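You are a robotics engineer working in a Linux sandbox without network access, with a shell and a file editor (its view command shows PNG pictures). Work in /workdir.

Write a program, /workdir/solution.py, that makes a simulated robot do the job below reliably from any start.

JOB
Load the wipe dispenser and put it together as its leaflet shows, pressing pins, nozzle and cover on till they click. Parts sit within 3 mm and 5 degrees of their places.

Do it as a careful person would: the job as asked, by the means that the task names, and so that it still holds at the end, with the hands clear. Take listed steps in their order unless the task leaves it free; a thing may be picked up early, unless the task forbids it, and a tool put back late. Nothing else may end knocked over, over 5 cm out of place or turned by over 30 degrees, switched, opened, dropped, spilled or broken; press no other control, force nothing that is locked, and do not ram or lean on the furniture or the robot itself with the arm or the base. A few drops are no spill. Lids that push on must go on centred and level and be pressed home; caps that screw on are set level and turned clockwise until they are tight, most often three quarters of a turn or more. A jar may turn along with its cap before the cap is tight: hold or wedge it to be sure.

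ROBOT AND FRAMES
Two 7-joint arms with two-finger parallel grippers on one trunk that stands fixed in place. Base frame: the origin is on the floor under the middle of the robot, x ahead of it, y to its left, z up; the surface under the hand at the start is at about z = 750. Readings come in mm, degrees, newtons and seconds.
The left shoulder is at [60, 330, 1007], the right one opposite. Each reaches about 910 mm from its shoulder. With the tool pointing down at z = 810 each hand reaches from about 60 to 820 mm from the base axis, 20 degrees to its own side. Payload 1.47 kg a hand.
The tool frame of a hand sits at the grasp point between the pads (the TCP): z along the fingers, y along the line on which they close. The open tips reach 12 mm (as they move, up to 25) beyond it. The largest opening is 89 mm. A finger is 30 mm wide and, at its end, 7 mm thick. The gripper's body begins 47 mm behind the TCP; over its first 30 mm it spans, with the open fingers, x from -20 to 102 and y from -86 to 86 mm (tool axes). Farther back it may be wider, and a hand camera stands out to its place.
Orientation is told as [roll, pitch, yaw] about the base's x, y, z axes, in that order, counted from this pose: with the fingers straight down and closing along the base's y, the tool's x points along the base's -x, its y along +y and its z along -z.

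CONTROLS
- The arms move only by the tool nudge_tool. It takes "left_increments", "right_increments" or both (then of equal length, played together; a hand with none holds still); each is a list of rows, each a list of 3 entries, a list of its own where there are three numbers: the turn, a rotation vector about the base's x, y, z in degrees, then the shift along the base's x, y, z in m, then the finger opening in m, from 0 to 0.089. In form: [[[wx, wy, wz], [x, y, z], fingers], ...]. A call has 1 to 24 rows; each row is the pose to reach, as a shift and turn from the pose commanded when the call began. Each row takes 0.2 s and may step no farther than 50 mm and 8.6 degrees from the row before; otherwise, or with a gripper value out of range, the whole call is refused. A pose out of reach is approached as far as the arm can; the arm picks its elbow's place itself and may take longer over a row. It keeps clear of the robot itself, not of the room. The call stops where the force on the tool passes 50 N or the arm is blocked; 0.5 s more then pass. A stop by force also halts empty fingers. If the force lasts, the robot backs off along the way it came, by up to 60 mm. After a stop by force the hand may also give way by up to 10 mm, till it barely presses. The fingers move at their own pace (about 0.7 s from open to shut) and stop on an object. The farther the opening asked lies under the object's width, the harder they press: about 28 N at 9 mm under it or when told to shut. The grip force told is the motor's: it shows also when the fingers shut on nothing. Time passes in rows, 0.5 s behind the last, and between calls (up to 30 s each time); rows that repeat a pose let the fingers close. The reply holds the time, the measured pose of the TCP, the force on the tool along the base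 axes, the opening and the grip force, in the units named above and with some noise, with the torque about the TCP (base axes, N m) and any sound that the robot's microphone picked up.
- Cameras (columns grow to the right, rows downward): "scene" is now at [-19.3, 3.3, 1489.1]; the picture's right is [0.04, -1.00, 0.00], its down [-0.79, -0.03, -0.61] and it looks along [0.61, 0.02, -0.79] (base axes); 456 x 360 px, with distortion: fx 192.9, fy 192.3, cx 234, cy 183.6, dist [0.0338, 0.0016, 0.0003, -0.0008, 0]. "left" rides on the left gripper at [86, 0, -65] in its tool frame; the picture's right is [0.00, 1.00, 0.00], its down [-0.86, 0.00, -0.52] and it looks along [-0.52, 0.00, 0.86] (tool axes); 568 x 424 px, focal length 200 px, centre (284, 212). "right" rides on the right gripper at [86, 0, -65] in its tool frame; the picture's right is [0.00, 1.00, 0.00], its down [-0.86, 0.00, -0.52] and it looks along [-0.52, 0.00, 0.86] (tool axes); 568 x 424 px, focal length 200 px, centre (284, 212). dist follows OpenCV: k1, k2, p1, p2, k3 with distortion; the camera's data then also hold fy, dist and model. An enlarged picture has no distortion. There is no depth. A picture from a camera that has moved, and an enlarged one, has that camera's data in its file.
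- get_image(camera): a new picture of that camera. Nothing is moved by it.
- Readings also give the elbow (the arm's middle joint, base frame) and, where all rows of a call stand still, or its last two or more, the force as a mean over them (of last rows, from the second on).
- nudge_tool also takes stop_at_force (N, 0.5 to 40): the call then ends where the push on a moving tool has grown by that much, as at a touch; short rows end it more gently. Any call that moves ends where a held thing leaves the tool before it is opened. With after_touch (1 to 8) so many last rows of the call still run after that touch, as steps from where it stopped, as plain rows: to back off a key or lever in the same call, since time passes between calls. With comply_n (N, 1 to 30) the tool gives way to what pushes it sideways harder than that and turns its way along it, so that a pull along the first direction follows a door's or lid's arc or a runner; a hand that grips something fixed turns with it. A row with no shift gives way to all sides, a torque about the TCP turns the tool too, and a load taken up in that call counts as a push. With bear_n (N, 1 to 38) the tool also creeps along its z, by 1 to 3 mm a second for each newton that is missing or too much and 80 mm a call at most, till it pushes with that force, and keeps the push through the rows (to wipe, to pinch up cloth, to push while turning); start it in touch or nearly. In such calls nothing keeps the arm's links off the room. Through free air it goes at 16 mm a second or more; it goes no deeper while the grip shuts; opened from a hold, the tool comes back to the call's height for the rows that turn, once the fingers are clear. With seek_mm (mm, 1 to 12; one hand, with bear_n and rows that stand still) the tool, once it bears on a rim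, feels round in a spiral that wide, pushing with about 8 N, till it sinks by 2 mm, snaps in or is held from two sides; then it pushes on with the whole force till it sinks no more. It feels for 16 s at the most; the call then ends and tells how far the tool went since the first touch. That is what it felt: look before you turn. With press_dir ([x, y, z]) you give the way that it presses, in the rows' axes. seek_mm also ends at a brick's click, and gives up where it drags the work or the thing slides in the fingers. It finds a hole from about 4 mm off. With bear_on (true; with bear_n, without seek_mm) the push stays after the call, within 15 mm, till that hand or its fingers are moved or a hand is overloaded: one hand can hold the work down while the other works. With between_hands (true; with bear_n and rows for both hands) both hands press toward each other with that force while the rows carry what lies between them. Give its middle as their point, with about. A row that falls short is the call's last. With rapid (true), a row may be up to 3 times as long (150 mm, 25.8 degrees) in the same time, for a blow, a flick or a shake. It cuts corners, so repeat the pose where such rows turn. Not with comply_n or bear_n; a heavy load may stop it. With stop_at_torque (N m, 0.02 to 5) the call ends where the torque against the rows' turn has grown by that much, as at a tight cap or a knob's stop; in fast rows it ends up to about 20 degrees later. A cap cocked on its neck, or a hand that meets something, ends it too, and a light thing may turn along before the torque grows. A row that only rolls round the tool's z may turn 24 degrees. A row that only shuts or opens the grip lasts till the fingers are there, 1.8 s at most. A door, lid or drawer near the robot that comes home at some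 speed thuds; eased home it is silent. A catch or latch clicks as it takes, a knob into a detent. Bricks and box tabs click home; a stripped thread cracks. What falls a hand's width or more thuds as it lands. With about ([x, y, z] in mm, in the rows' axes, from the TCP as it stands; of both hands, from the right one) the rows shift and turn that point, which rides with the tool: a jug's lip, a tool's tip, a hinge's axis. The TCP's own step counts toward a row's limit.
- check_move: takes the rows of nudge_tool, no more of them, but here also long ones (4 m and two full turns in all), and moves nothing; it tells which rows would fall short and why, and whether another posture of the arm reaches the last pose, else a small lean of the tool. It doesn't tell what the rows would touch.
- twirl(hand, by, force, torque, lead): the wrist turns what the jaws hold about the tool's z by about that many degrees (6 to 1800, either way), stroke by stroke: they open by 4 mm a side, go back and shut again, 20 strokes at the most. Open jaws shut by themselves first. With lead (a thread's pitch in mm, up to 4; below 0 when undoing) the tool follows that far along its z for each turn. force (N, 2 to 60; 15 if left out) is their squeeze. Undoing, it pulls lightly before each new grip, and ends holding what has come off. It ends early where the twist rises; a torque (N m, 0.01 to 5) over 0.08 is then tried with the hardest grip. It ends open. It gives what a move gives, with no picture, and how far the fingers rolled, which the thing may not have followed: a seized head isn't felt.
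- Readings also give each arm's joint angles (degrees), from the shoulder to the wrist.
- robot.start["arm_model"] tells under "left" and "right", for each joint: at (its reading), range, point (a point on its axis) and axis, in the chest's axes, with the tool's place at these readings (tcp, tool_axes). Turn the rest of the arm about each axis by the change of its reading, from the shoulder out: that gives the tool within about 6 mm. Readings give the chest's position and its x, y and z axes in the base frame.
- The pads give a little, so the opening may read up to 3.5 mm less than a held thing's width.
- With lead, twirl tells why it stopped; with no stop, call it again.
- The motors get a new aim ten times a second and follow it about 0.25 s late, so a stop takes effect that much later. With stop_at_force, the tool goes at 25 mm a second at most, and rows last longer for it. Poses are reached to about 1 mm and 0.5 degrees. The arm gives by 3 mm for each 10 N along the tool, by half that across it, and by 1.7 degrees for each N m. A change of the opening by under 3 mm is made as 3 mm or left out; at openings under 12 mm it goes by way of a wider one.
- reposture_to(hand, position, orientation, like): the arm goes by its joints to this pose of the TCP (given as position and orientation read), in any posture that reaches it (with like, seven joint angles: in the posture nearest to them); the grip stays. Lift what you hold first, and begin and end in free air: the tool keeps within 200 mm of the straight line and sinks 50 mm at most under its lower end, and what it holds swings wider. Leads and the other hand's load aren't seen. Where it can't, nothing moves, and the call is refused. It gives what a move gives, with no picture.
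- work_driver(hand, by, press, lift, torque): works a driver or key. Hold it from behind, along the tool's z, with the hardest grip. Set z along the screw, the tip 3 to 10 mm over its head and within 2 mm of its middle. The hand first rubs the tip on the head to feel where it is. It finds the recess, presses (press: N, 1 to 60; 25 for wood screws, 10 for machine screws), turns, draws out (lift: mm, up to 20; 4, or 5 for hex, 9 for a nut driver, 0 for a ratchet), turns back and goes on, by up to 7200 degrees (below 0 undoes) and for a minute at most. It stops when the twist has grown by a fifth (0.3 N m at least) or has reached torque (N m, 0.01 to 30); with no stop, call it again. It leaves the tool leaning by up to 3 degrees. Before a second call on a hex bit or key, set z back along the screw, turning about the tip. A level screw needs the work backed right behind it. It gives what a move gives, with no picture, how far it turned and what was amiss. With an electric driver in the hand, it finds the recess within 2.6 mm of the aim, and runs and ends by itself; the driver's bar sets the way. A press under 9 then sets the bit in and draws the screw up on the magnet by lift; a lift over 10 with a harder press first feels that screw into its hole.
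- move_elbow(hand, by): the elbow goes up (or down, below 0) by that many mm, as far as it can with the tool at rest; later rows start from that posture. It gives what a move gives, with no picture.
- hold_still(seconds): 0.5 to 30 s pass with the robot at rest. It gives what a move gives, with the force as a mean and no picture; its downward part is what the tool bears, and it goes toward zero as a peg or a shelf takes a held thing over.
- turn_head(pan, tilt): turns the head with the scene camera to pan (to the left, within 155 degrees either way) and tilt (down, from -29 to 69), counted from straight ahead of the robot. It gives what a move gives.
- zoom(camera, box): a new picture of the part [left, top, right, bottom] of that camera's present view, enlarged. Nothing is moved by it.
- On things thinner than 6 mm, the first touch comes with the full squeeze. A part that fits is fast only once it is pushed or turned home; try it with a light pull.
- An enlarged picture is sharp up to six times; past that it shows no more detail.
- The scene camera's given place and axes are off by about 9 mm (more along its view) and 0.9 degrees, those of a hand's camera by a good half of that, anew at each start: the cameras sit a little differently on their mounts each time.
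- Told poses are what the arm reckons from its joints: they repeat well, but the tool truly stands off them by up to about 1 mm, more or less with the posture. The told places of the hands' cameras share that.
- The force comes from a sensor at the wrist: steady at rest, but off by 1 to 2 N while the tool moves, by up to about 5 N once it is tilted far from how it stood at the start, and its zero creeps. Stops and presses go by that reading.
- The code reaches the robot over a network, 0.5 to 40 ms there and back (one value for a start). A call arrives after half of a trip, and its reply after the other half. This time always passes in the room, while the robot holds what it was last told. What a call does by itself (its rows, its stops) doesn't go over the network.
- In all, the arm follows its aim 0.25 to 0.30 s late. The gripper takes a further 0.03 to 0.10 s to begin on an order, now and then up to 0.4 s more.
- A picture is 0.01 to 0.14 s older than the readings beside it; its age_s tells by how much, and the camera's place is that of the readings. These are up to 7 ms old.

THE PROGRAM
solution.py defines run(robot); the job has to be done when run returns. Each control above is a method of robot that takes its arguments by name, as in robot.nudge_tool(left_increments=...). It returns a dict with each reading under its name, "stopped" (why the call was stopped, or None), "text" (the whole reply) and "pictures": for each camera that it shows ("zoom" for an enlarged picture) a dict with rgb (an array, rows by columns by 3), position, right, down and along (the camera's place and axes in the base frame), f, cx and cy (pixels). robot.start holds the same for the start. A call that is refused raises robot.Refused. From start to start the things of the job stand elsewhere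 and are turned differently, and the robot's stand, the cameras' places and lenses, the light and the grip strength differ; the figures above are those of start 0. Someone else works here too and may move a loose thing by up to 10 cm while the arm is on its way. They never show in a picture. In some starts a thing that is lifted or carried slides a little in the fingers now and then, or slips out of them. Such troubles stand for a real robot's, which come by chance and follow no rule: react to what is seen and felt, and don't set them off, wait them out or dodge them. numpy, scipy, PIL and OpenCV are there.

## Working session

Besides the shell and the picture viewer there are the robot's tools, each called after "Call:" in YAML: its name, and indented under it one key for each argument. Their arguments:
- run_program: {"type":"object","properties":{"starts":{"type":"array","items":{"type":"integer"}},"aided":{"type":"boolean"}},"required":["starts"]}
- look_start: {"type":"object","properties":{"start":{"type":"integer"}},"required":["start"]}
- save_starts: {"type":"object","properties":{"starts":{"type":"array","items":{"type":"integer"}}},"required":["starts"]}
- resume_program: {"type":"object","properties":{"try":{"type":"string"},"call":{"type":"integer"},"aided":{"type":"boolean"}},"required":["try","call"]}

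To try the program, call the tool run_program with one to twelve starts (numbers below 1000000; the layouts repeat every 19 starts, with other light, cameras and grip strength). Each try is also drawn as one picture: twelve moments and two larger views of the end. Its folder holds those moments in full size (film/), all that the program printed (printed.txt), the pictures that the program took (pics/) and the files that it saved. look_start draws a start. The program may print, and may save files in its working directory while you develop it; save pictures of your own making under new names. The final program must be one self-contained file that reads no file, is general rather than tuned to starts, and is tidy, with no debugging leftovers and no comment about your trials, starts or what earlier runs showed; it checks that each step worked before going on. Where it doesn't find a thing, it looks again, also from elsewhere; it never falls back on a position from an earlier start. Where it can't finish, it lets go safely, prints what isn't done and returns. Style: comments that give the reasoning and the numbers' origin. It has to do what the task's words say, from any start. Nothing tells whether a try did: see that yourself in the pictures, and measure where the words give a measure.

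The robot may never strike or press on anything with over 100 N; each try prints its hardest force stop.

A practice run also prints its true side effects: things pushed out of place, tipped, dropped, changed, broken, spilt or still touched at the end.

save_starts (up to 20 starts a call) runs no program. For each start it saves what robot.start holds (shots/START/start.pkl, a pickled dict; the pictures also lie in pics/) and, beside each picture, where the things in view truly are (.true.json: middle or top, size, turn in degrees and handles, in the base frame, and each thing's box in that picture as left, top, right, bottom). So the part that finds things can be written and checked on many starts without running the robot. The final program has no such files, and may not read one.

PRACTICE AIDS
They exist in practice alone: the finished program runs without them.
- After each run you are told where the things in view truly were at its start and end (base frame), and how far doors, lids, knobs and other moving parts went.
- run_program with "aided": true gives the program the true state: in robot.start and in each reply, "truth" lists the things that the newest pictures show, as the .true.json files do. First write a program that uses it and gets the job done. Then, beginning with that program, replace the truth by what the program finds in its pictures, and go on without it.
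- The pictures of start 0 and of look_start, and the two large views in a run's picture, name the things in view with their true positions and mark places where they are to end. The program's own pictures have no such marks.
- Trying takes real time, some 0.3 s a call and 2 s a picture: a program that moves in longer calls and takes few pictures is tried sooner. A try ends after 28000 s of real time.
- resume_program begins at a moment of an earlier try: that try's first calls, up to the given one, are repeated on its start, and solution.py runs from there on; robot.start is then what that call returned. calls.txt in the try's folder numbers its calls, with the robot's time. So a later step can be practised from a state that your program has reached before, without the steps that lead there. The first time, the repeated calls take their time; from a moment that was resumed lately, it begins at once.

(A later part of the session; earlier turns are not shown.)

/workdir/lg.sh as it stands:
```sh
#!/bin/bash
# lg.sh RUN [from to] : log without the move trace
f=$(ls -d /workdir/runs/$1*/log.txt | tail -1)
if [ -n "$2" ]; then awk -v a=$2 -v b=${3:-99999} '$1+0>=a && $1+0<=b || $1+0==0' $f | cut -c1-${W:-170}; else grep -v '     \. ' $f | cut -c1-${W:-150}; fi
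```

```bash
cd /workdir && sed -n 1,255p src/b_shapes.py
```

```text
# ---------------------------------------------------------------- shapes

def outline(length, width, radius=0.0, at=(0, 0), z=0.0):
    """Corners of a level rounded rectangle, counter-clockwise; a circle at the largest radius."""
    points = []
    for k, (sx, sy) in enumerate(((1, 1), (-1, 1), (-1, -1), (1, -1))):
        for a in np.radians(90 * k + np.linspace(0, 90, 11 if radius else 1)):
            points.append((at[0] + sx * (length / 2 - radius) + radius * np.cos(a),
                           at[1] + sy * (width / 2 - radius) + radius * np.sin(a), z))
    points = np.array(points)
    return points[np.linalg.norm(points - np.roll(points, 1, 0), axis=1) > 1e-6]


def circle(diameter, z, at=(0, 0)):
    return outline(diameter, diameter, diameter / 2, at, z)


def along_edge(a, b, spacing):
    """Evenly spread samples of the edge a-b: points, directions and the length of each."""
    length = norm(b - a)
    n = int(np.ceil(length / spacing))
    return (a + np.outer((np.arange(n) + 0.5) / n, b - a),
            np.tile((b - a) / length, (n, 1)), np.full(n, length / n))


class Block:
    """An upright prism with rounded corners; foot and top are chamfers as (inward, upward)."""

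    def __init__(self, length, width, low, high, radius=0.0, at=(0, 0), foot=(0, 0), top=(0, 0)):
        self.centre = np.array([at[0], at[1], (low + high) / 2])
        self.half = np.array([length, width, high - low]) / 2
        self.radius = radius
        self.levels = {(foot[0], low), (0, low + foot[1]), (0, high - top[1]), (top[0], high)}

    @cached_property
    def hull(self):
        return ConvexHull(np.vstack([
            outline(*(2 * self.half[:2] - 2 * inset), max(self.radius - inset, 0), self.centre, z)
            for inset, z in sorted(self.levels)]))

    @cached_property
    def planes(self):
        return np.unique(self.hull.equations.round(6), axis=0)

    def edges(self, spacing):
        """Samples of all edges, each with the normals of the two faces that meet there."""
        hull = self.hull
        for i, (corners, others) in enumerate(zip(hull.simplices, hull.neighbors)):
            for k, j in enumerate(others):
                n0, n1 = hull.equations[i, :3], hull.equations[j, :3]
                if i < j and n0 @ n1 < 0.9999:
                    p, t, w = along_edge(*hull.points[np.delete(corners, k)], spacing)
                    yield p, t, w, np.tile(n0, (len(p), 1)), np.tile(n1, (len(p), 1))

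    def distance(self, points):
        """Signed distance of points from the block, leaving the chamfers aside."""
        q = np.abs(points - self.centre) - self.half
        a, b = q[..., 0] + self.radius, q[..., 1] + self.radius
        side = (np.hypot(np.maximum(a, 0), np.maximum(b, 0))
                + np.minimum(np.maximum(a, b), 0) - self.radius)
        return (np.hypot(np.maximum(side, 0), np.maximum(q[..., 2], 0))
                + np.minimum(np.maximum(side, q[..., 2]), 0))

    def crossing(self, eye, points, grow):
        """Where the rays from eye (0) through points (1) enter the block; inf if they miss."""
        normals, d = self.planes[:, :3], self.planes[:, 3] - grow
        rate = (points - eye) @ normals.T
        rate[np.abs(rate) < 1e-9] = 1e-9
        t = -(normals @ eye + d) / rate
        enter = np.where(rate < 0, t, 0).max(1)
        return np.where(enter < np.where(rate > 0, t, np.inf).min(1), enter, np.inf)

    def skin(self, spacing):
        """Points all over the block's faces."""
        axes = [np.linspace(-h, h, int(np.ceil(2 * h / spacing)) + 1) for h in self.half]
        grid = np.stack(np.meshgrid(*axes), -1).reshape(-1, 3)
        grid = grid[(np.abs(grid) > self.half - 1e-6).any(1)]
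        if self.radius:
            beyond = np.maximum(np.abs(grid[:, :2]) - self.half[:2] + self.radius, 0)
            length = np.maximum(np.linalg.norm(beyond, axis=1, keepdims=True), self.radius)
            grid[:, :2] -= np.sign(grid[:, :2]) * beyond * (1 - self.radius / length)
        return self.centre + grid


def disc(diameter, low, high, **chamfers):
    return Block(diameter, diameter, low, high, diameter / 2, **chamfers)


class Shape:
    """A rigid thing made of blocks, with its origin under its middle and x along its length.

    tint: its colour as (log R/G, log B/G).  rims: outlines on upward faces that show as
    edges, such as holes."""

    def __init__(self, name, blocks, tint=None, rims=(), round_=False, outlined=True):
        self.name, self.blocks, self.tint, self.rims = name, blocks, tint, rims
        self.round, self.outlined = round_, outlined
        low = np.min([b.centre - b.half for b in blocks], 0)
        high = np.max([b.centre + b.half for b in blocks], 0)
        self.middle, self.size = (low + high) / 2, high - low
        self.span = norm(self.size) / 2
        self.strain = np.eye(3)

    def squashed(self, direction, share):
        """The shape as it looks when pressed to that share of its width along a direction."""
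        shape = copy.copy(self)
        shape.strain = np.eye(3) - (1 - share) * np.outer(direction, direction)
        return shape

    @cached_property
    def samples(self):
        """Points, directions, lengths and face normals of the edges, and which are rims."""
        spacing = self.span / 30
        rows = [e for b in self.blocks for e in b.edges(spacing)] if self.outlined else []
        count = sum(len(e[0]) for e in rows)
        for rim in self.rims:
            for a, b in zip(rim, np.roll(rim, -1, 0)):
                p, t, w = along_edge(a, b, spacing)
                rows.append((p, t, w, np.tile(UP, (len(p), 1)), np.tile(-UP, (len(p), 1))))
        columns = [np.concatenate(c) for c in zip(*rows)]
        return (*columns, np.arange(len(columns[0])) >= count)

    @cached_property
    def surface(self):
        """Points strewn evenly over the outer faces, and their normals."""
        triangles = np.vstack([b.hull.points[b.hull.simplices] for b in self.blocks])
        normals = np.vstack([b.hull.equations[:, :3] for b in self.blocks])
        areas = np.linalg.norm(np.cross(*(triangles[:, 1:] - triangles[:, :1]).swapaxes(0, 1)), axis=1)
        dice = np.random.default_rng(0)
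        some = dice.choice(len(areas), 240, p=areas / areas.sum())
        points = np.einsum('ij,ijk->ik', dice.dirichlet((1, 1, 1), len(some)), triangles[some])
        outer = self.distance(np.eye(4), points + 2 * normals[some]) > 0
        return points[outer], normals[some][outer]

    @cached_property
    def skin(self):
        return np.vstack([b.skin(self.span / 8) for b in self.blocks])

    def distance(self, T, points):
        local = apply(inverse(T), points)
        return np.min([b.distance(local) for b in self.blocks], 0)

    def crossing(self, T, eye, points, grow):
        back = inverse(T)
        eye, points = apply(back, eye), apply(back, points)
        return np.min([b.crossing(eye, points, grow) for b in self.blocks], 0)


# The kit. Sizes and tints were measured in enlarged pictures of a calibrated hand camera.
SIGNS = ((1, 1), (1, -1), (-1, 1), (-1, -1))
HOLES = [(75 * sx, 29 * sy) for sx, sy in SIGNS]
CASE_FLOOR, CASE_TOP, LID_TOP, COLLAR_TOP = 12, 72, 78, 88  # over the case's underside
GROOVE = 36.5  # from the case's middle to that of a window's groove


def wall_rim(side):
    """The top face of one half of the case: an end wall and two stubs with their grooves."""
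    outer = outline(168, 84, 10, z=CASE_TOP)
    outer = outer[outer[:, 0] > 0]
    stub = [(24, 42), (24, 38.8), (28, 38.8), (28, 34.2), (24, 34.2), (24, 31), (66, 31)]
    inner = [(x, y, CASE_TOP) for x, y in stub + [(x, -y) for x, y in stub[::-1]]]
    return np.vstack([outer[np.argsort(np.arctan2(outer[:, 1], outer[:, 0]))], inner]) * (side, 1, 1)


CASE = Shape('case', [Block(168, 84, 0, CASE_FLOOR, 10)]
             + [Block(18, 84, 0, CASE_TOP, 8.9, (75 * s, 0)) for s in (1, -1)]
             + [Block(51, 11, 0, CASE_TOP, 0, (49.5 * sx, 36.5 * sy)) for sx, sy in SIGNS],
             (-0.02, 0.47), [wall_rim(1), wall_rim(-1)] + [circle(7.6, CASE_TOP, h) for h in HOLES],
             outlined=False)
PAD = Shape('moisture pad', [Block(127, 57, 0, 10, 1.5, foot=(1, 1), top=(1, 1))], (-0.70, 0.45))
REFILL = Shape('wipe refill', [Block(123, 55, 0, 16)], (-0.06, 0.10))
PLATE = Shape('weight plate', [Block(124, 56, 0, 3, 6), Block(68, 24, 3, 14, 12)], (-0.07, 0.14),
              [outline(124, 56, 6, z=3), outline(68, 24, 12, z=14), outline(58, 14, 7, z=14)],
              outlined=False)  # its sides mirror the board
WINDOW = Shape('side window', [Block(55, 4, 0, 59, 0.7, foot=(0.6, 0.6), top=(0.6, 0.6))],
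               (-0.19, 0.06))
# Of a window in its grooves only the top face shows well.
WINDOW_TOP = Shape('window top', [Block(55, 4, 58.4, 59)], WINDOW.tint)
LID = Shape('lid', [Block(168, 84, 6, 12, 10), disc(48, 12, 22, top=(1, 1))]
            + [Block(8, 61, 0, 6, 0, (61.5 * s, 0), foot=(2.5, 3)) for s in (1, -1)],
            (0.03, -0.01), [circle(8.4, 12, h) for h in HOLES])
# A pin stands on its tip: 16 mm of shank under 11 mm of head.
PIN = Shape('corner pin', [disc(7.2, 0, 16, foot=(1.2, 1.8)), disc(16, 16, 27, top=(1.3, 2))],
            (0.0, 0.65), round_=True)
NOZZLE = Shape('nozzle', [disc(31, 0, 8, foot=(1.5, 1.5)), disc(38, 8, 17, top=(1, 1))],
               (-0.81, 0.04), [circle(6, 17)], round_=True)
COVER = Shape('nozzle cover', [disc(48, 0, 14, top=(2, 2)), disc(18, 14, 26, top=(2, 2))],
              (0.01, 0.49), round_=True)
SLABS = (PAD, REFILL, WINDOW)

# Fixtures of the parts board, in its frame: origin in the middle of its top, x as the case's.
BOARD_THICKNESS = 12
BOARD = Shape('board', [Block(800, 320, -BOARD_THICKNESS, 0)])
CASE_ON_BOARD = pose((0, 45, 0))
RACK = Shape('pin rack', [Block(160, 26, 0, 17)])
RACK_ON_BOARD = pose((225, -5, 0))
WINDOWS_ON_BOARD = [pose((x, 0, 0), yaw=90) for x in (-326, -366)]
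STANDS = Shape('stands', [Block(72, 40, 0, 12, 0, (-346, 0)),  # the windows' holder, and the pad's ribs
                          Block(12, 46, 0, 8, 0, (-176, 105)), Block(12, 46, 0, 8, 0, (-254, 105))])
# The leaflet leans back by 20 degrees from a line 10 mm behind the board.
LEAFLET = Shape('leaflet', [Block(420, 100, 0, 285, 0, (0, 50))], (0.03, 0))
LEAFLET_ON_BOARD = pose((-40, 168, -BOARD_THICKNESS), roll=-20)
# Kept out of: the packs and bottles behind the board, and the walls to either side.
CLUTTER = Shape('clutter', [Block(1600, 300, -20, 70, 0, (0, 345)), Block(1600, 300, -20, 260, 0, (0, 450)),
                            Block(200, 2000, -800, 1200, 0, (720, 0)),
                            Block(200, 2000, -800, 1200, 0, (-760, 0))])
TABLE_TOP = 750
TABLE = Shape('table', [Block(3000, 3000, -100, 0)])
TABLE_FRONT = 30  # the table's width before the board
# Past that, the grey of floor and robot shows. It is told in the board's frame.
BEYOND = Shape('beyond', [Block(3000, 1000, -12, -11, 0, (0, -660 - TABLE_FRONT))], (0, 0.1))
SHOULDER = Shape('shoulder', [disc(170, -400, 340)])  # with the upper arm standing on it
LINK_RADIUS = 62
LINK = Shape('link', [disc(2 * LINK_RADIUS, -50, 50)])  # a row of these stands for forearm and wrist


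def tip_reach(opening):
    """How far the fingertips lie beyond the TCP: they swing on 55 mm links (felt on the board)."""
    return np.sqrt(55 ** 2 - (opening / 2 - 9) ** 2) - 29.7


@lru_cache(maxsize=None)
def fingers(opening):
    """The moving parts of the gripper in the tool frame, as the other hand's camera shows them."""
    tip, y = tip_reach(opening), opening / 2
    blocks = []
    for s in (1, -1):
        for length, inner, outer, low, high in ((30, 0, 7, -40, 0), (16, 7, 14, -45, -8),
                                                (29, 3, 19, -58, -40), (14, 14, 32, -70, -50),
                                                (14, 30, 52 - max(y - 30, 0) * 0.7, -86, -62)):
            blocks.append(Block(length, outer - inner, tip + low, tip + high, 0,
                                (0, s * (y + (inner + outer) / 2))))
    return Shape('fingers', blocks)


# Palm, its upper part, the box on its back, camera, camera stalk, flange and wrist.
PALM = Shape('palm', [Block(48, 104, -85, -47, 0, (4, 0)), Block(68, 104, -155, -85, 0, (1, 0)),
                      Block(26, 30, -122, -78, 0, (-44, 0)), Block(35, 26, -102, -65, 0, (90, 0)),
                      Block(45, 12, -130, -88, 0, (55, 0)), Block(80, 80, -290, -155)])


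@lru_cache(maxsize=None)
def finger_points(opening):
    blocks = fingers(opening).blocks
    points = np.vstack([b.skin(5 if i % 5 < 2 else 10) for i, b in enumerate(blocks)])
    # The pads' corners are rounded by 3 mm.
    corner = (np.abs(points[:, 0]) > 14.9) & (points[:, 2] > tip_reach(opening) - 0.1)
    points[corner] -= 0.9 * np.column_stack(
        [np.sign(points[corner, 0]), np.zeros(corner.sum()), np.ones(corner.sum())])
    return points


PALM_POINTS = np.vstack([b.skin(20 if b.centre[2] < -110 else 10) for b in PALM.blocks])
```

```bash
cd /workdir && ./lg.sh 042_start141 | awk '$1+0<=150' | grep "calibrated\|first\|track\|aligned\|lowered\|in case" | cut -c1-150; echo ...; ./lg.sh 042_start141 | awk '$1+0>=472 && $1+0<=492'; echo ...;  ./lg.sh 042_start141 | awk '$1+0>=872 && $1+0<=960' | cut -c1-130; cat v.py; ls runs/042_start141 | head -30
```

```text
  26 calibrated left 6 [499.1 -40.9 763.1 | 0.0 0.0 -91.2] 0.34 [4.9 -0.7 -2.1 | 0.3 -1.0 1.0]
  46 calibrated right 6 [500.0 -40.6 762.0 | 0.0 0.0 -89.7] 0.21 [1.3 0.2 -0.3 | 0.3 -0.1 0.4]
  46 first sighting [496.6 -41.8 762.5 | 0.0 0.0 -91.3] True
  74 track [499.5 -40.3 763.8 | -0.0 -0.0 -91.2] 0.97 1
  77 aligned (0, 0) [-0.35 -0.05  0.08]
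  79 lowered moisture pad True -1.88 [ 0.2 -0.2  0. ]
  82 in case [1.6 0.3 10.9 | -0.4 -0.4 178.8] 0.91
  98 track [500.2 -40.6 761.9 | -0.0 -0.0 -89.8] 0.99 1
 101 aligned (0, 0) [ 0.27 -0.02 -0.21]
 103 lowered wipe refill True -0.29 [0.3 0.5 0.8]
 106 in case [0.0 -0.0 21.8 | 0.1 0.0 0.0] 0.93
 122 track [499.3 -40.3 763.6 | -0.0 -0.0 -91.1] 0.97 1
 125 aligned (0, 0) [-0.2   0.39 -0.53]
 126 lowered wipe refill True -0.87 [ 0.2 -0.3  1.2]
 129 in case [1.0 -0.2 37.2 | 0.2 -0.6 -180.0] 0.99
 143 track [499.5 -40.3 763.6 | -0.0 -0.1 -91.1] 0.99 1
 146 aligned (0, 0) [ 0.13 -0.15 -0.3 ]
 147 lowered weight plate True -1.3 [ 0.6 -0.1  0.6]
 150 in case [0.9 -0.0 53.2 | 0.4 0.3 179.5] 0.93
...
 473 in hand [-0.01 -1.13  1.27] [-0.11 -0.39  0.53] 0.93
 474 track [499.8 -37.7 763.2 | -0.0 0.1 -91.8] 0.76 1
 476 in hand [-0.06 -1.17  1.35] [-0.17 -0.36  0.55] 0.92
 477 track [499.9 -38.0 763.2 | -0.1 0.2 -91.4] 0.91 2
 478 aligned (0, 0) [0.08 0.09 0.  ]
 479 lowered side window True 60.2 [ 0.4 -0.8  0.3]
 480 lowered side window True 60.0 [ 0.1 -0.8  0.3]
 483 in hand [ 0.02 -1.14  1.25] [-0.1  -0.38  0.54] 0.93
 484 track [500.2 -38.5 762.8 | -0.0 0.1 -91.7] 0.77 1
 486 in hand [-0.02 -1.16  1.31] [-0.22 -0.31  0.56] 0.92
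 487 track [500.2 -38.5 762.9 | -0.2 0.2 -91.4] 0.94 2
 489 aligned (0, 0) [ 0.16 -0.14 -0.12]
 490 lowered side window True 60.72 [ 0.6 -0.9  0.1]
 491 lowered side window True 60.52 [ 0.3 -1.   0.4]
...
 872 gripped 54.9 27.7 [ 0.49 -0.14 -0.91]
 877 in hand [-0.04  0.45  0.47] [ 0.52  0.01 -0.2 ] 0.95
 878 track [500.1 -40.9 761.6 | 0.0 -0.0 -89.7] 0.99 1
 880 in hand [-0.1   0.46  0.51] [ 0.46  0.05 -0.2 ] 0.98
 881 track [500.2 -40.9 761.6 | -0.1 -0.1 -89.7] 0.97 2
 885 aligned (0, 0) [-0.15  0.01 -0.11]
 886 lowered side window False 35.11 [ 0.1  1.2 -0.5]
 889 in case [-4.1 41.4 47.2 | -0.0 -0.0 0.1] 0.27
 890 in case [-1.3 37.2 11.8 | -0.0 0.0 -0.3] 0.61
 893 in case [-4.4 36.4 46.7 | 0.0 0.0 -0.0] 0.79
 894 in case [-0.7 36.2 12.3 | -0.0 -0.0 -0.0] 0.97
 894 STATE 5
 894 pick side window right [353.4 73.6 788.0 | 0.1 45.0 -77.6] 55 71 35.21
 897 far [340.2 127.2 764.1 | 89.9 -0.0 13.5] 0.97
 899 near [340.2 126.7 764.3 | 90.0 -0.0 13.6] 0.99
 902 gripped 54.9 27.7 [-0.49 -0.43 -0.43]
 907 in hand [-0.43  0.52  2.02] [ 0.27 -1.23 -0.16] 0.9
 908 track [499.9 -40.1 761.7 | -0.0 0.0 -89.7] 1.0 1
 910 in hand [-0.41  0.56  1.84] [ 0.29 -1.38 -0.33] 0.81
 911 track [500.0 -40.3 761.8 | -0.1 0.1 -89.8] 0.97 2
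 912 aligned (0, 0) [-0.02 -0.15 -0.1 ]
 913 lowered side window True 58.6 [0.2 0.7 0.7]
 914 lowered side window False 35.1 [0.  0.9 0.3]
 917 in case [-4.0 -36.4 47.2 | 0.0 -0.0 -179.7] 0.48
 918 in case [-0.1 -37.4 11.6 | 0.0 -0.0 -0.1] 0.71
 918 STATE 6
 918 pick lid right [550.0 -265.0 799.3 | 0.0 0.0 75.2] 48 64 0
 921 far [549.3 -265.6 762.6 | -0.0 -0.1 -89.8] 0.94
 923 near [549.3 -265.7 762.2 | -0.0 -0.1 -89.8] 1.0
 926 gripped 47.7 27.8 [ 0.01 -0.3  -0.29]
 931 in hand [0.41 0.49 0.39] [-0.11 -0.04  0.2 ] 0.99
 932 track [500.1 -40.6 762.1 | 0.0 0.0 -89.9] 1.0 1
 934 in hand [0.45 0.53 0.46] [-0.01 -0.14  0.17] 0.96
 935 aligned (0, 0) [-0.24 -0.25 -0.41]
 936 lowered lid True -0.19 [-0.3  0.6  0.8]
 939 track [500.7 -40.1 762.3 | -0.0 0.0 -90.1] 0.98 1
 940 in case [-0.1 -0.0 66.0 | 0.4 -0.1 180.0] 0.97
 940 STATE 7
 940 pick corner pin left [402.8 -9.1 789.6 | 0.0 53.0 -147.5] 16 32 8.5
 945 far [433.3 11.5 770.4 | 174.3 90.0 24.8] 1.0
 947 near [433.6 12.0 769.4 | 177.5 90.0 27.8] 0.82
 950 gripped 16.1 27.6 [ 0.94  0.85 -1.15]
 955 in hand [ 0.01 -0.79  0.3 ] [-0.33  0.29  0.26] 0.8
 956 track [501.8 -41.5 762.0 | 0.0 -0.0 -91.7] 0.98 1
 958 in hand [-0.07 -0.78  0.36] [-0.35  0.23  0.27] 0.8
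 959 track [502.7 -40.9 762.8 | 0.1 -0.1 -92.0] 0.67 2
 960 aligned (0, 0) [-0.2  -0.    0.01]
import sys; sys.path.insert(0,'/workdir')
from vw import *
ims=[]
for a in sys.argv[3:]:
    run,cs=a.split(':'); D=loadrun(run)['shots']
    for c in map(int,cs.split(',')):
        for i,p in enumerate(D):
            if p['call']==c:
                s=mkshot(p); last={}
                for n,T,q in p['marks']: last[(n,tuple((T[:3,3]/15).round()))]=(n,T,q)
                ims.append(draw(s,[(SH[n],T) for n,T,q in last.values()],label='%s c%d %s'%(run[-2:],p['call'],' '.join('%.2f'%q for _,_,q in last.values() if q is not None))))
sheet(ims,cols=min(int(sys.argv[1]),len(ims)),scale=float(sys.argv[2]))
calls.txt
film
film.png
log.txt
pics
printed.txt
shots.pkl
solution.py
state-1.pkl
state00.pkl
state01.pkl
state02.pkl
state03.pkl
state04.pkl
state05.pkl
state06.pkl
state07.pkl
state08.pkl
state09.pkl
state10.pkl
state11.pkl
state12.pkl
state13.pkl
```

```bash
cd /workdir && cat src/c_vision.py; cat dev_head.py
```

```text
# ---------------------------------------------------------------- pictures and model fits

PICTURE = np.array([568, 424])
MOUNT = pose((86, 0, -65), roll=-31.15, yaw=90)  # a hand camera (right, down, along) as told
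SHADE = 0.35  # weight of brightness beside tint: shadows change the former, hardly the latter
GRAIN = 1.5  # grey levels by which neighbouring pixels differ even after smoothing


def colours(rgb):
    """Per pixel (log R/G, log B/G, weighted log brightness); +4 calms the grain in the dark."""
    x = rgb.astype(np.float32) + 4
    return np.dstack([np.log(x[..., 0] / x[..., 1]), np.log(x[..., 2] / x[..., 1]),
                      SHADE * np.log(x.mean(2))])


def pick_pixels(image, uv):
    """Interpolated values at picture coordinates, which count from the picture's corner."""
    uv = (uv - 0.5).astype(np.float32)
    return cv2.remap(image, uv[..., 0], uv[..., 1], cv2.INTER_LINEAR,
                     borderMode=cv2.BORDER_REPLICATE)


class Shot:
    """One picture of a hand camera; `screens` are the (shape, pose) pairs that may hide things.

    The camera's place is reckoned from the told tool pose, so that what is measured in
    the picture shares the small errors of the poses to which the arm is then sent."""

    def __init__(self, picture, arm, screens=()):
        self.rgb = cv2.GaussianBlur(picture['rgb'].astype(np.float32), (0, 0), 0.7)
        self.f, self.centre = picture['f'], np.array([picture['cx'], picture['cy']])
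        self.arm, self.tool, self.screens = arm, arm.tool, list(screens)

    @property
    def camera(self):
        return self.tool @ self.arm.mount

    @cached_property
    def colours(self):
        return colours(self.rgb)

    def project(self, points):
        local = apply(inverse(self.camera), points)
        depth = np.maximum(local[..., 2], 1.0)
        return self.centre + self.f * local[..., :2] / depth[..., None], depth

    def inside(self, uv, border=4):
        return ((uv > border) & (uv < np.array(self.rgb.shape[1::-1]) - border)).all(-1)

    def hidden(self, points, others=(), grow=1.0):
        out = np.zeros(len(points), bool)
        for shape, T in [*self.screens, *others]:
            out |= shape.crossing(T, self.camera[:3, 3], points, grow) < 1
        return out


class Edges:
    """The edges that a shape at a pose should show in a shot: its outline and its rims."""

    def __init__(self, shot, shape, T, others=()):
        self.shot, self.shape = shot, shape
        p, t, length, n0, n1, rim = shape.samples
        eye = shot.camera[:3, 3]
        sight = apply(inverse(T), eye) - p
        f0, f1 = (n0 * sight).sum(1), (n1 * sight).sum(1)
        keep = np.flatnonzero(np.where(rim, f0 > 0.2 * np.linalg.norm(sight, axis=1), f0 * f1 < 0))
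        keep = keep[shot.inside(shot.project(apply(T, p[keep]))[0])]
        world = apply(T, p[keep])
        own = shape.crossing(T, eye, world, -0.1)
        keep = keep[np.where(rim[keep], own > 1, np.isinf(own)) & ~shot.hidden(world, others)]
        self.local, self.rim, self.length = p[keep] @ shape.strain, rim[keep], length[keep]
        self.world = apply(T, self.local)
        self.uv, depth = shot.project(self.world)
        self.scale = shot.f / depth  # pixels per mm
        way = shot.project(apply(T, self.local + 0.5 * t[keep]))[0] - self.uv
        self.length = self.length * np.linalg.norm(way, axis=1) / (0.5 * self.scale)
        normal = way[:, ::-1] * (1, -1) / (np.linalg.norm(way, axis=1, keepdims=True) + 1e-9)
        outward = np.abs(f1[keep, None]) * n0[keep] + np.abs(f0[keep, None]) * n1[keep]
        outward /= np.linalg.norm(outward, axis=1, keepdims=True) + 1e-9
        out = shot.project(apply(T, self.local + 0.5 * outward))[0] - self.uv
        self.normal = normal * np.where((normal * out).sum(1) < 0, -1, 1)[:, None]

    def strength(self, inner, outer):
        """How much a step from colour inner to outer looks like one of these edges.

        An outline has the part's tint on its inner side; a rim is any step in brightness."""
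        rim = self.rim.reshape((-1,) + (1,) * (inner.ndim - 2))
        off_in, off_out = (np.linalg.norm(c[..., :2] - self.shape.tint, axis=-1) for c in (inner, outer))
        slack = 0.12 + 0.4 * norm(self.shape.tint)
        gate = np.clip(2 - off_in / slack, 0.1, 1) * np.clip(1 + (off_out - off_in) / 0.08, 0.1, 1)
        step = np.linalg.norm(outer - inner, axis=-1)
        return np.where(rim, step, step * gate)

    def search(self, reach):
        """For each sample the way (pixels along its normal) to the edge, and that edge's strength."""
        wide = np.maximum(reach * self.scale, 2.0)
        steps = np.arange(-int(wide.max()) - 4, int(wide.max()) + 5, dtype=float)
        uv = self.uv[:, None] + steps[:, None] * self.normal[:, None]
        aside = 1.2 * self.normal[:, None, ::-1] * (1, -1)
        rgb = sum(pick_pixels(self.shot.rgb, uv + k * aside) for k in (-1, 0, 1)) / 3
        c = colours(rgb)
        grain = GRAIN / (4 + (rgb[:, :-4] + rgb[:, 4:]).mean(2) / 2)
        strength = np.maximum(self.strength(c[:, :-4], c[:, 4:]) - grain, 0) + 1e-4
        place = steps[2:-2]
        best = np.argmax(np.sqrt(strength) * np.exp(-0.5 * (place / wide[:, None]) ** 2)
                         * (np.abs(place) <= wide[:, None]), 1)
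        # Logarithms draw a blurred edge toward its dark side, so its exact place is
        # taken from the plain colour step, by a parabola through the steepest slope.
        rows = np.arange(len(best))
        way = rgb[rows, best + 4] - rgb[rows, best]
        slope = np.einsum('ijk,ik->ij', rgb[:, 3:-1] - rgb[:, 1:-3], way)
        near = np.clip(best[:, None] + np.arange(-1, 2), 1, len(place) - 2)
        peak = near[rows, np.argmax(slope[rows[:, None], near], 1)]
        a, b, d = (slope[rows, peak + k] for k in (-1, 0, 1))
        fine = np.clip(0.5 * (a - d) / np.minimum(a - 2 * b + d, -1e-6), -1, 1)
        return place[peak] + fine, strength[rows, best]

    def sensitivity(self, origin):
        """Pixels along the normals per mm of shift and per degree of turn about origin."""
        R = self.shot.camera[:3, :3]
        ray = (self.uv - self.shot.centre) / self.shot.f
        push = (np.column_stack([self.normal, -(self.normal * ray).sum(1)]) @ R.T) * self.scale[:, None]
        return np.hstack([push, np.radians(np.cross(self.world - origin, push))])

    def best_shift(self, reach):
        """The shift across the view, up to reach, that lays the most samples on edges."""
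        scale = float(np.median(self.scale))
        stride = max(scale * reach / 14, 1.0)
        soft = cv2.GaussianBlur(self.shot.colours, (0, 0), 0.7 * stride)
        line = np.arange(-reach * scale, reach * scale + 1, stride)
        grid = np.stack(np.meshgrid(line, line), -1).reshape(-1, 2)
        uv, step = self.uv[:, None] + grid, (1 + stride) * self.normal[:, None]
        strength = self.strength(pick_pixels(soft, uv - step), pick_pixels(soft, uv + step))
        best = grid[np.argmax(self.length @ np.sqrt(np.minimum(strength, 0.4)))]
        return self.shot.camera[:3, :2] @ best / scale


EDGE_MIN = 0.025  # colour steps under this are the pattern of the wood
FREE = (30, 30, 30, 30, 30, 30)  # how far a pose may be off: mm along, degrees about x, y, z


def weigh(edges, gap, strength, reach):
    """Weights that mute faint edges and those much farther off than the search expects.

    Neighbouring samples err alike, so a quarter span of edge counts as one measurement."""
    tolerance = np.maximum(0.35 * reach * edges.scale, 0.7)
    return (4 * edges.length / edges.shape.span * np.clip(strength / EDGE_MIN - 0.7, 0, 1)
            / (1 + (gap / tolerance) ** 2) ** 2 / tolerance ** 2)


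def fit(shape, T, shots, slack=FREE, others=(), reach=3.0, shift=0.0, axes=np.eye(3)):
    """Moves the pose T till the shape's edges lie on those in the shots.

    slack tells, along and about `axes`, how far T may be off; reach is the first search
    width at the edges, after a coarse shift of up to `shift`. Returns the pose and the
    share of the visible edges that then lie on a real one."""
    first = T
    frame = np.kron(np.eye(2), axes)
    prior = frame @ np.diag(1 / np.square(np.array(slack, float))) @ frame.T
    if shift:
        edges = Edges(shots[0], shape, T, others)
        if len(edges.uv) < 8:
            return T, 0.0
        way = edges.best_shift(shift)
        sight = apply(T, shape.middle) - shots[0].camera[:3, 3]
        if slack[2] < 3 and axes[2, 2] > 0.99:  # a thing of known height slides along the view
            way -= sight * way[2] / sight[2]
        first = T = moved(T, way)
    for width in np.geomspace(reach, 0.6, 8):
        origin = apply(T, shape.middle)
        gone = np.r_[origin - apply(first, shape.middle), offset(first, T)[1]]
        H, g = prior.copy(), -prior @ gone
        if shape.round:  # its spin can't be seen
            H[3:, 3:] += 10 * np.outer(T[:3, 2], T[:3, 2])
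        for shot in shots:
            edges = Edges(shot, shape, T, others)
            if len(edges.uv) >= 8:
                gap, strength = edges.search(width)
                J, w = edges.sensitivity(origin), weigh(edges, gap, strength, width)
                H += J.T @ (w[:, None] * J)
                g += J.T @ (w * gap)
        step = np.linalg.solve(H, g)
        T = moved(T, turn=step[3:])
        T[:3, 3] += origin + step[:3] - apply(T, shape.middle)
    shares = [support(shape, T, shot, others, 0.5 * len(shots)) for shot in shots]
    return T, min((share for share in shares if share is not None), default=0.0)


def support(shape, T, shot, others, within):
    """The share of the shape's visible edges that the shot shows `within` so many mm, or a pixel.

    One view fits to 0.5 mm; each further one disagrees with it by about as much again.
    None if too little of the shape is in sight to tell."""
    edges = Edges(shot, shape, T, others)
    if edges.length.sum() < 1.2 * shape.span:
        return None
    gap, strength = edges.search(within + 0.4)
    good = (np.abs(gap) < np.maximum(within * edges.scale, 1.0)) & (strength > EDGE_MIN)
    return float(edges.length[good].sum() / edges.length.sum())


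def calibrate(arm, views):
    """Finds how the camera sits on its mount from (shot, pose of the case fitted in it) pairs.

    With the right mount all views agree on one upright pose of the case. Returns that pose
    and the remaining scatter in mm."""
    marks = []
    for shot, T in views:
        edges = Edges(shot, CASE, T)
        gap, strength = edges.search(0.6)
        marks.append((shot, edges, edges.uv + gap[:, None] * edges.normal,
                      np.sqrt(weigh(edges, gap, strength, 0.6))))
    start = arm.mount
    mean = np.mean([T[:3, 3] for _, T in views], 0)
    yaw = heading(views[0][1][:3, 0])

    def misses(x):
        arm.mount = start @ moved(np.eye(4), x[:3], x[3:6])
        case = pose(mean + x[6:9], yaw=yaw + x[9])
        return np.concatenate([w * ((shot.project(apply(case, e.local))[0] - uv) * e.normal).sum(1)
                               for shot, e, uv, w in marks] + [x[:3] / 10, x[3:6]])

    x = np.zeros(10)
    for _ in range(4):
        r = misses(x)
        J = np.transpose([(misses(x + 1e-3 * d) - r) / 1e-3 for d in np.eye(10)])
        x -= np.linalg.lstsq(J, r, rcond=None)[0]
    r = misses(x)
    scatter = np.sqrt(r @ r / sum((w * e.scale) @ (w * e.scale) for _, e, _, w in marks))
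    return pose(mean + x[6:9], yaw=yaw + x[9]), float(scatter)


import pickle, time, sys, traceback
SHOTS=[]; TRUTH={}; T0=time.time(); VERBOSE=True
import warnings; warnings.simplefilter('ignore')
def fmt(T): return '[%s | %s]'%(' '.join('%.1f'%v for v in T[:3,3]),' '.join('%.1f'%v for v in Rotation.from_matrix(T[:3,:3]).as_euler('xyz',degrees=True)))
NCALL=[0]; LOG=open('log.txt','w') if __name__!='lib' else sys.stdout
def log(*a):
    print('%4d'%NCALL[0],*[fmt(x) if isinstance(x,np.ndarray) and x.shape==(4,4) else (np.round(x,2) if isinstance(x,(float,np.ndarray)) else x) for x in a],flush=True,file=LOG)
def trace(arm,n,opt):
    NCALL[0]+=1
    if VERBOSE or arm.stopped:
        extra=[l for l in arm.text.split('\n') if 'sound' in l.lower() or 'heard' in l.lower() or 'click' in l.lower()]
        log('     .',arm.side[0],n,opt or '',arm.tool@DOWN,'F',arm.force,'w',arm.opening,arm.squeeze,'q',arm.joints.round().astype(int).tolist(),(arm.stopped or '')[:110],*extra)
def keep(shot,reply):
    NCALL[0]+=1
    p=reply['pictures']['zoom']
    shot.n=len(SHOTS)
    SHOTS.append(dict(jpg=cv2.imencode('.png',p['rgb'])[1],f=p['f'],cx=p['cx'],cy=p['cy'],side=shot.arm.side,tool=shot.tool,opening=shot.arm.opening,mount=shot.arm.mount,truth=reply.get('truth'),call=NCALL[0],marks=[],screens=[(s.name,T) for s,T in shot.screens]))
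    if reply.get('truth'): TRUTH['last']=reply['truth']
def mark(shot,shape,T,q=None):
    if hasattr(shot,'n'): SHOTS[shot.n]['marks'].append((shape.name,T,q)); SHOTS[shot.n]['mount']=shot.arm.mount
def dump(extra=None): pickle.dump(dict(shots=SHOTS,hunts=HUNTS,extra=extra),open('shots.pkl','wb'))
def hunted(scene,shape,shots,point,T,share):
    HUNTS.append(dict(shape=shape.name,shots=[s.n for s in shots],point=point,T=T,share=share,board=scene.board,parts=[(p.shape.name,p.pose,p.holder is not None) for p in scene.parts],call=NCALL[0]))
    if T is not None:
        for s in shots: mark(s,shape,T,share)
HUNTS=[]
```

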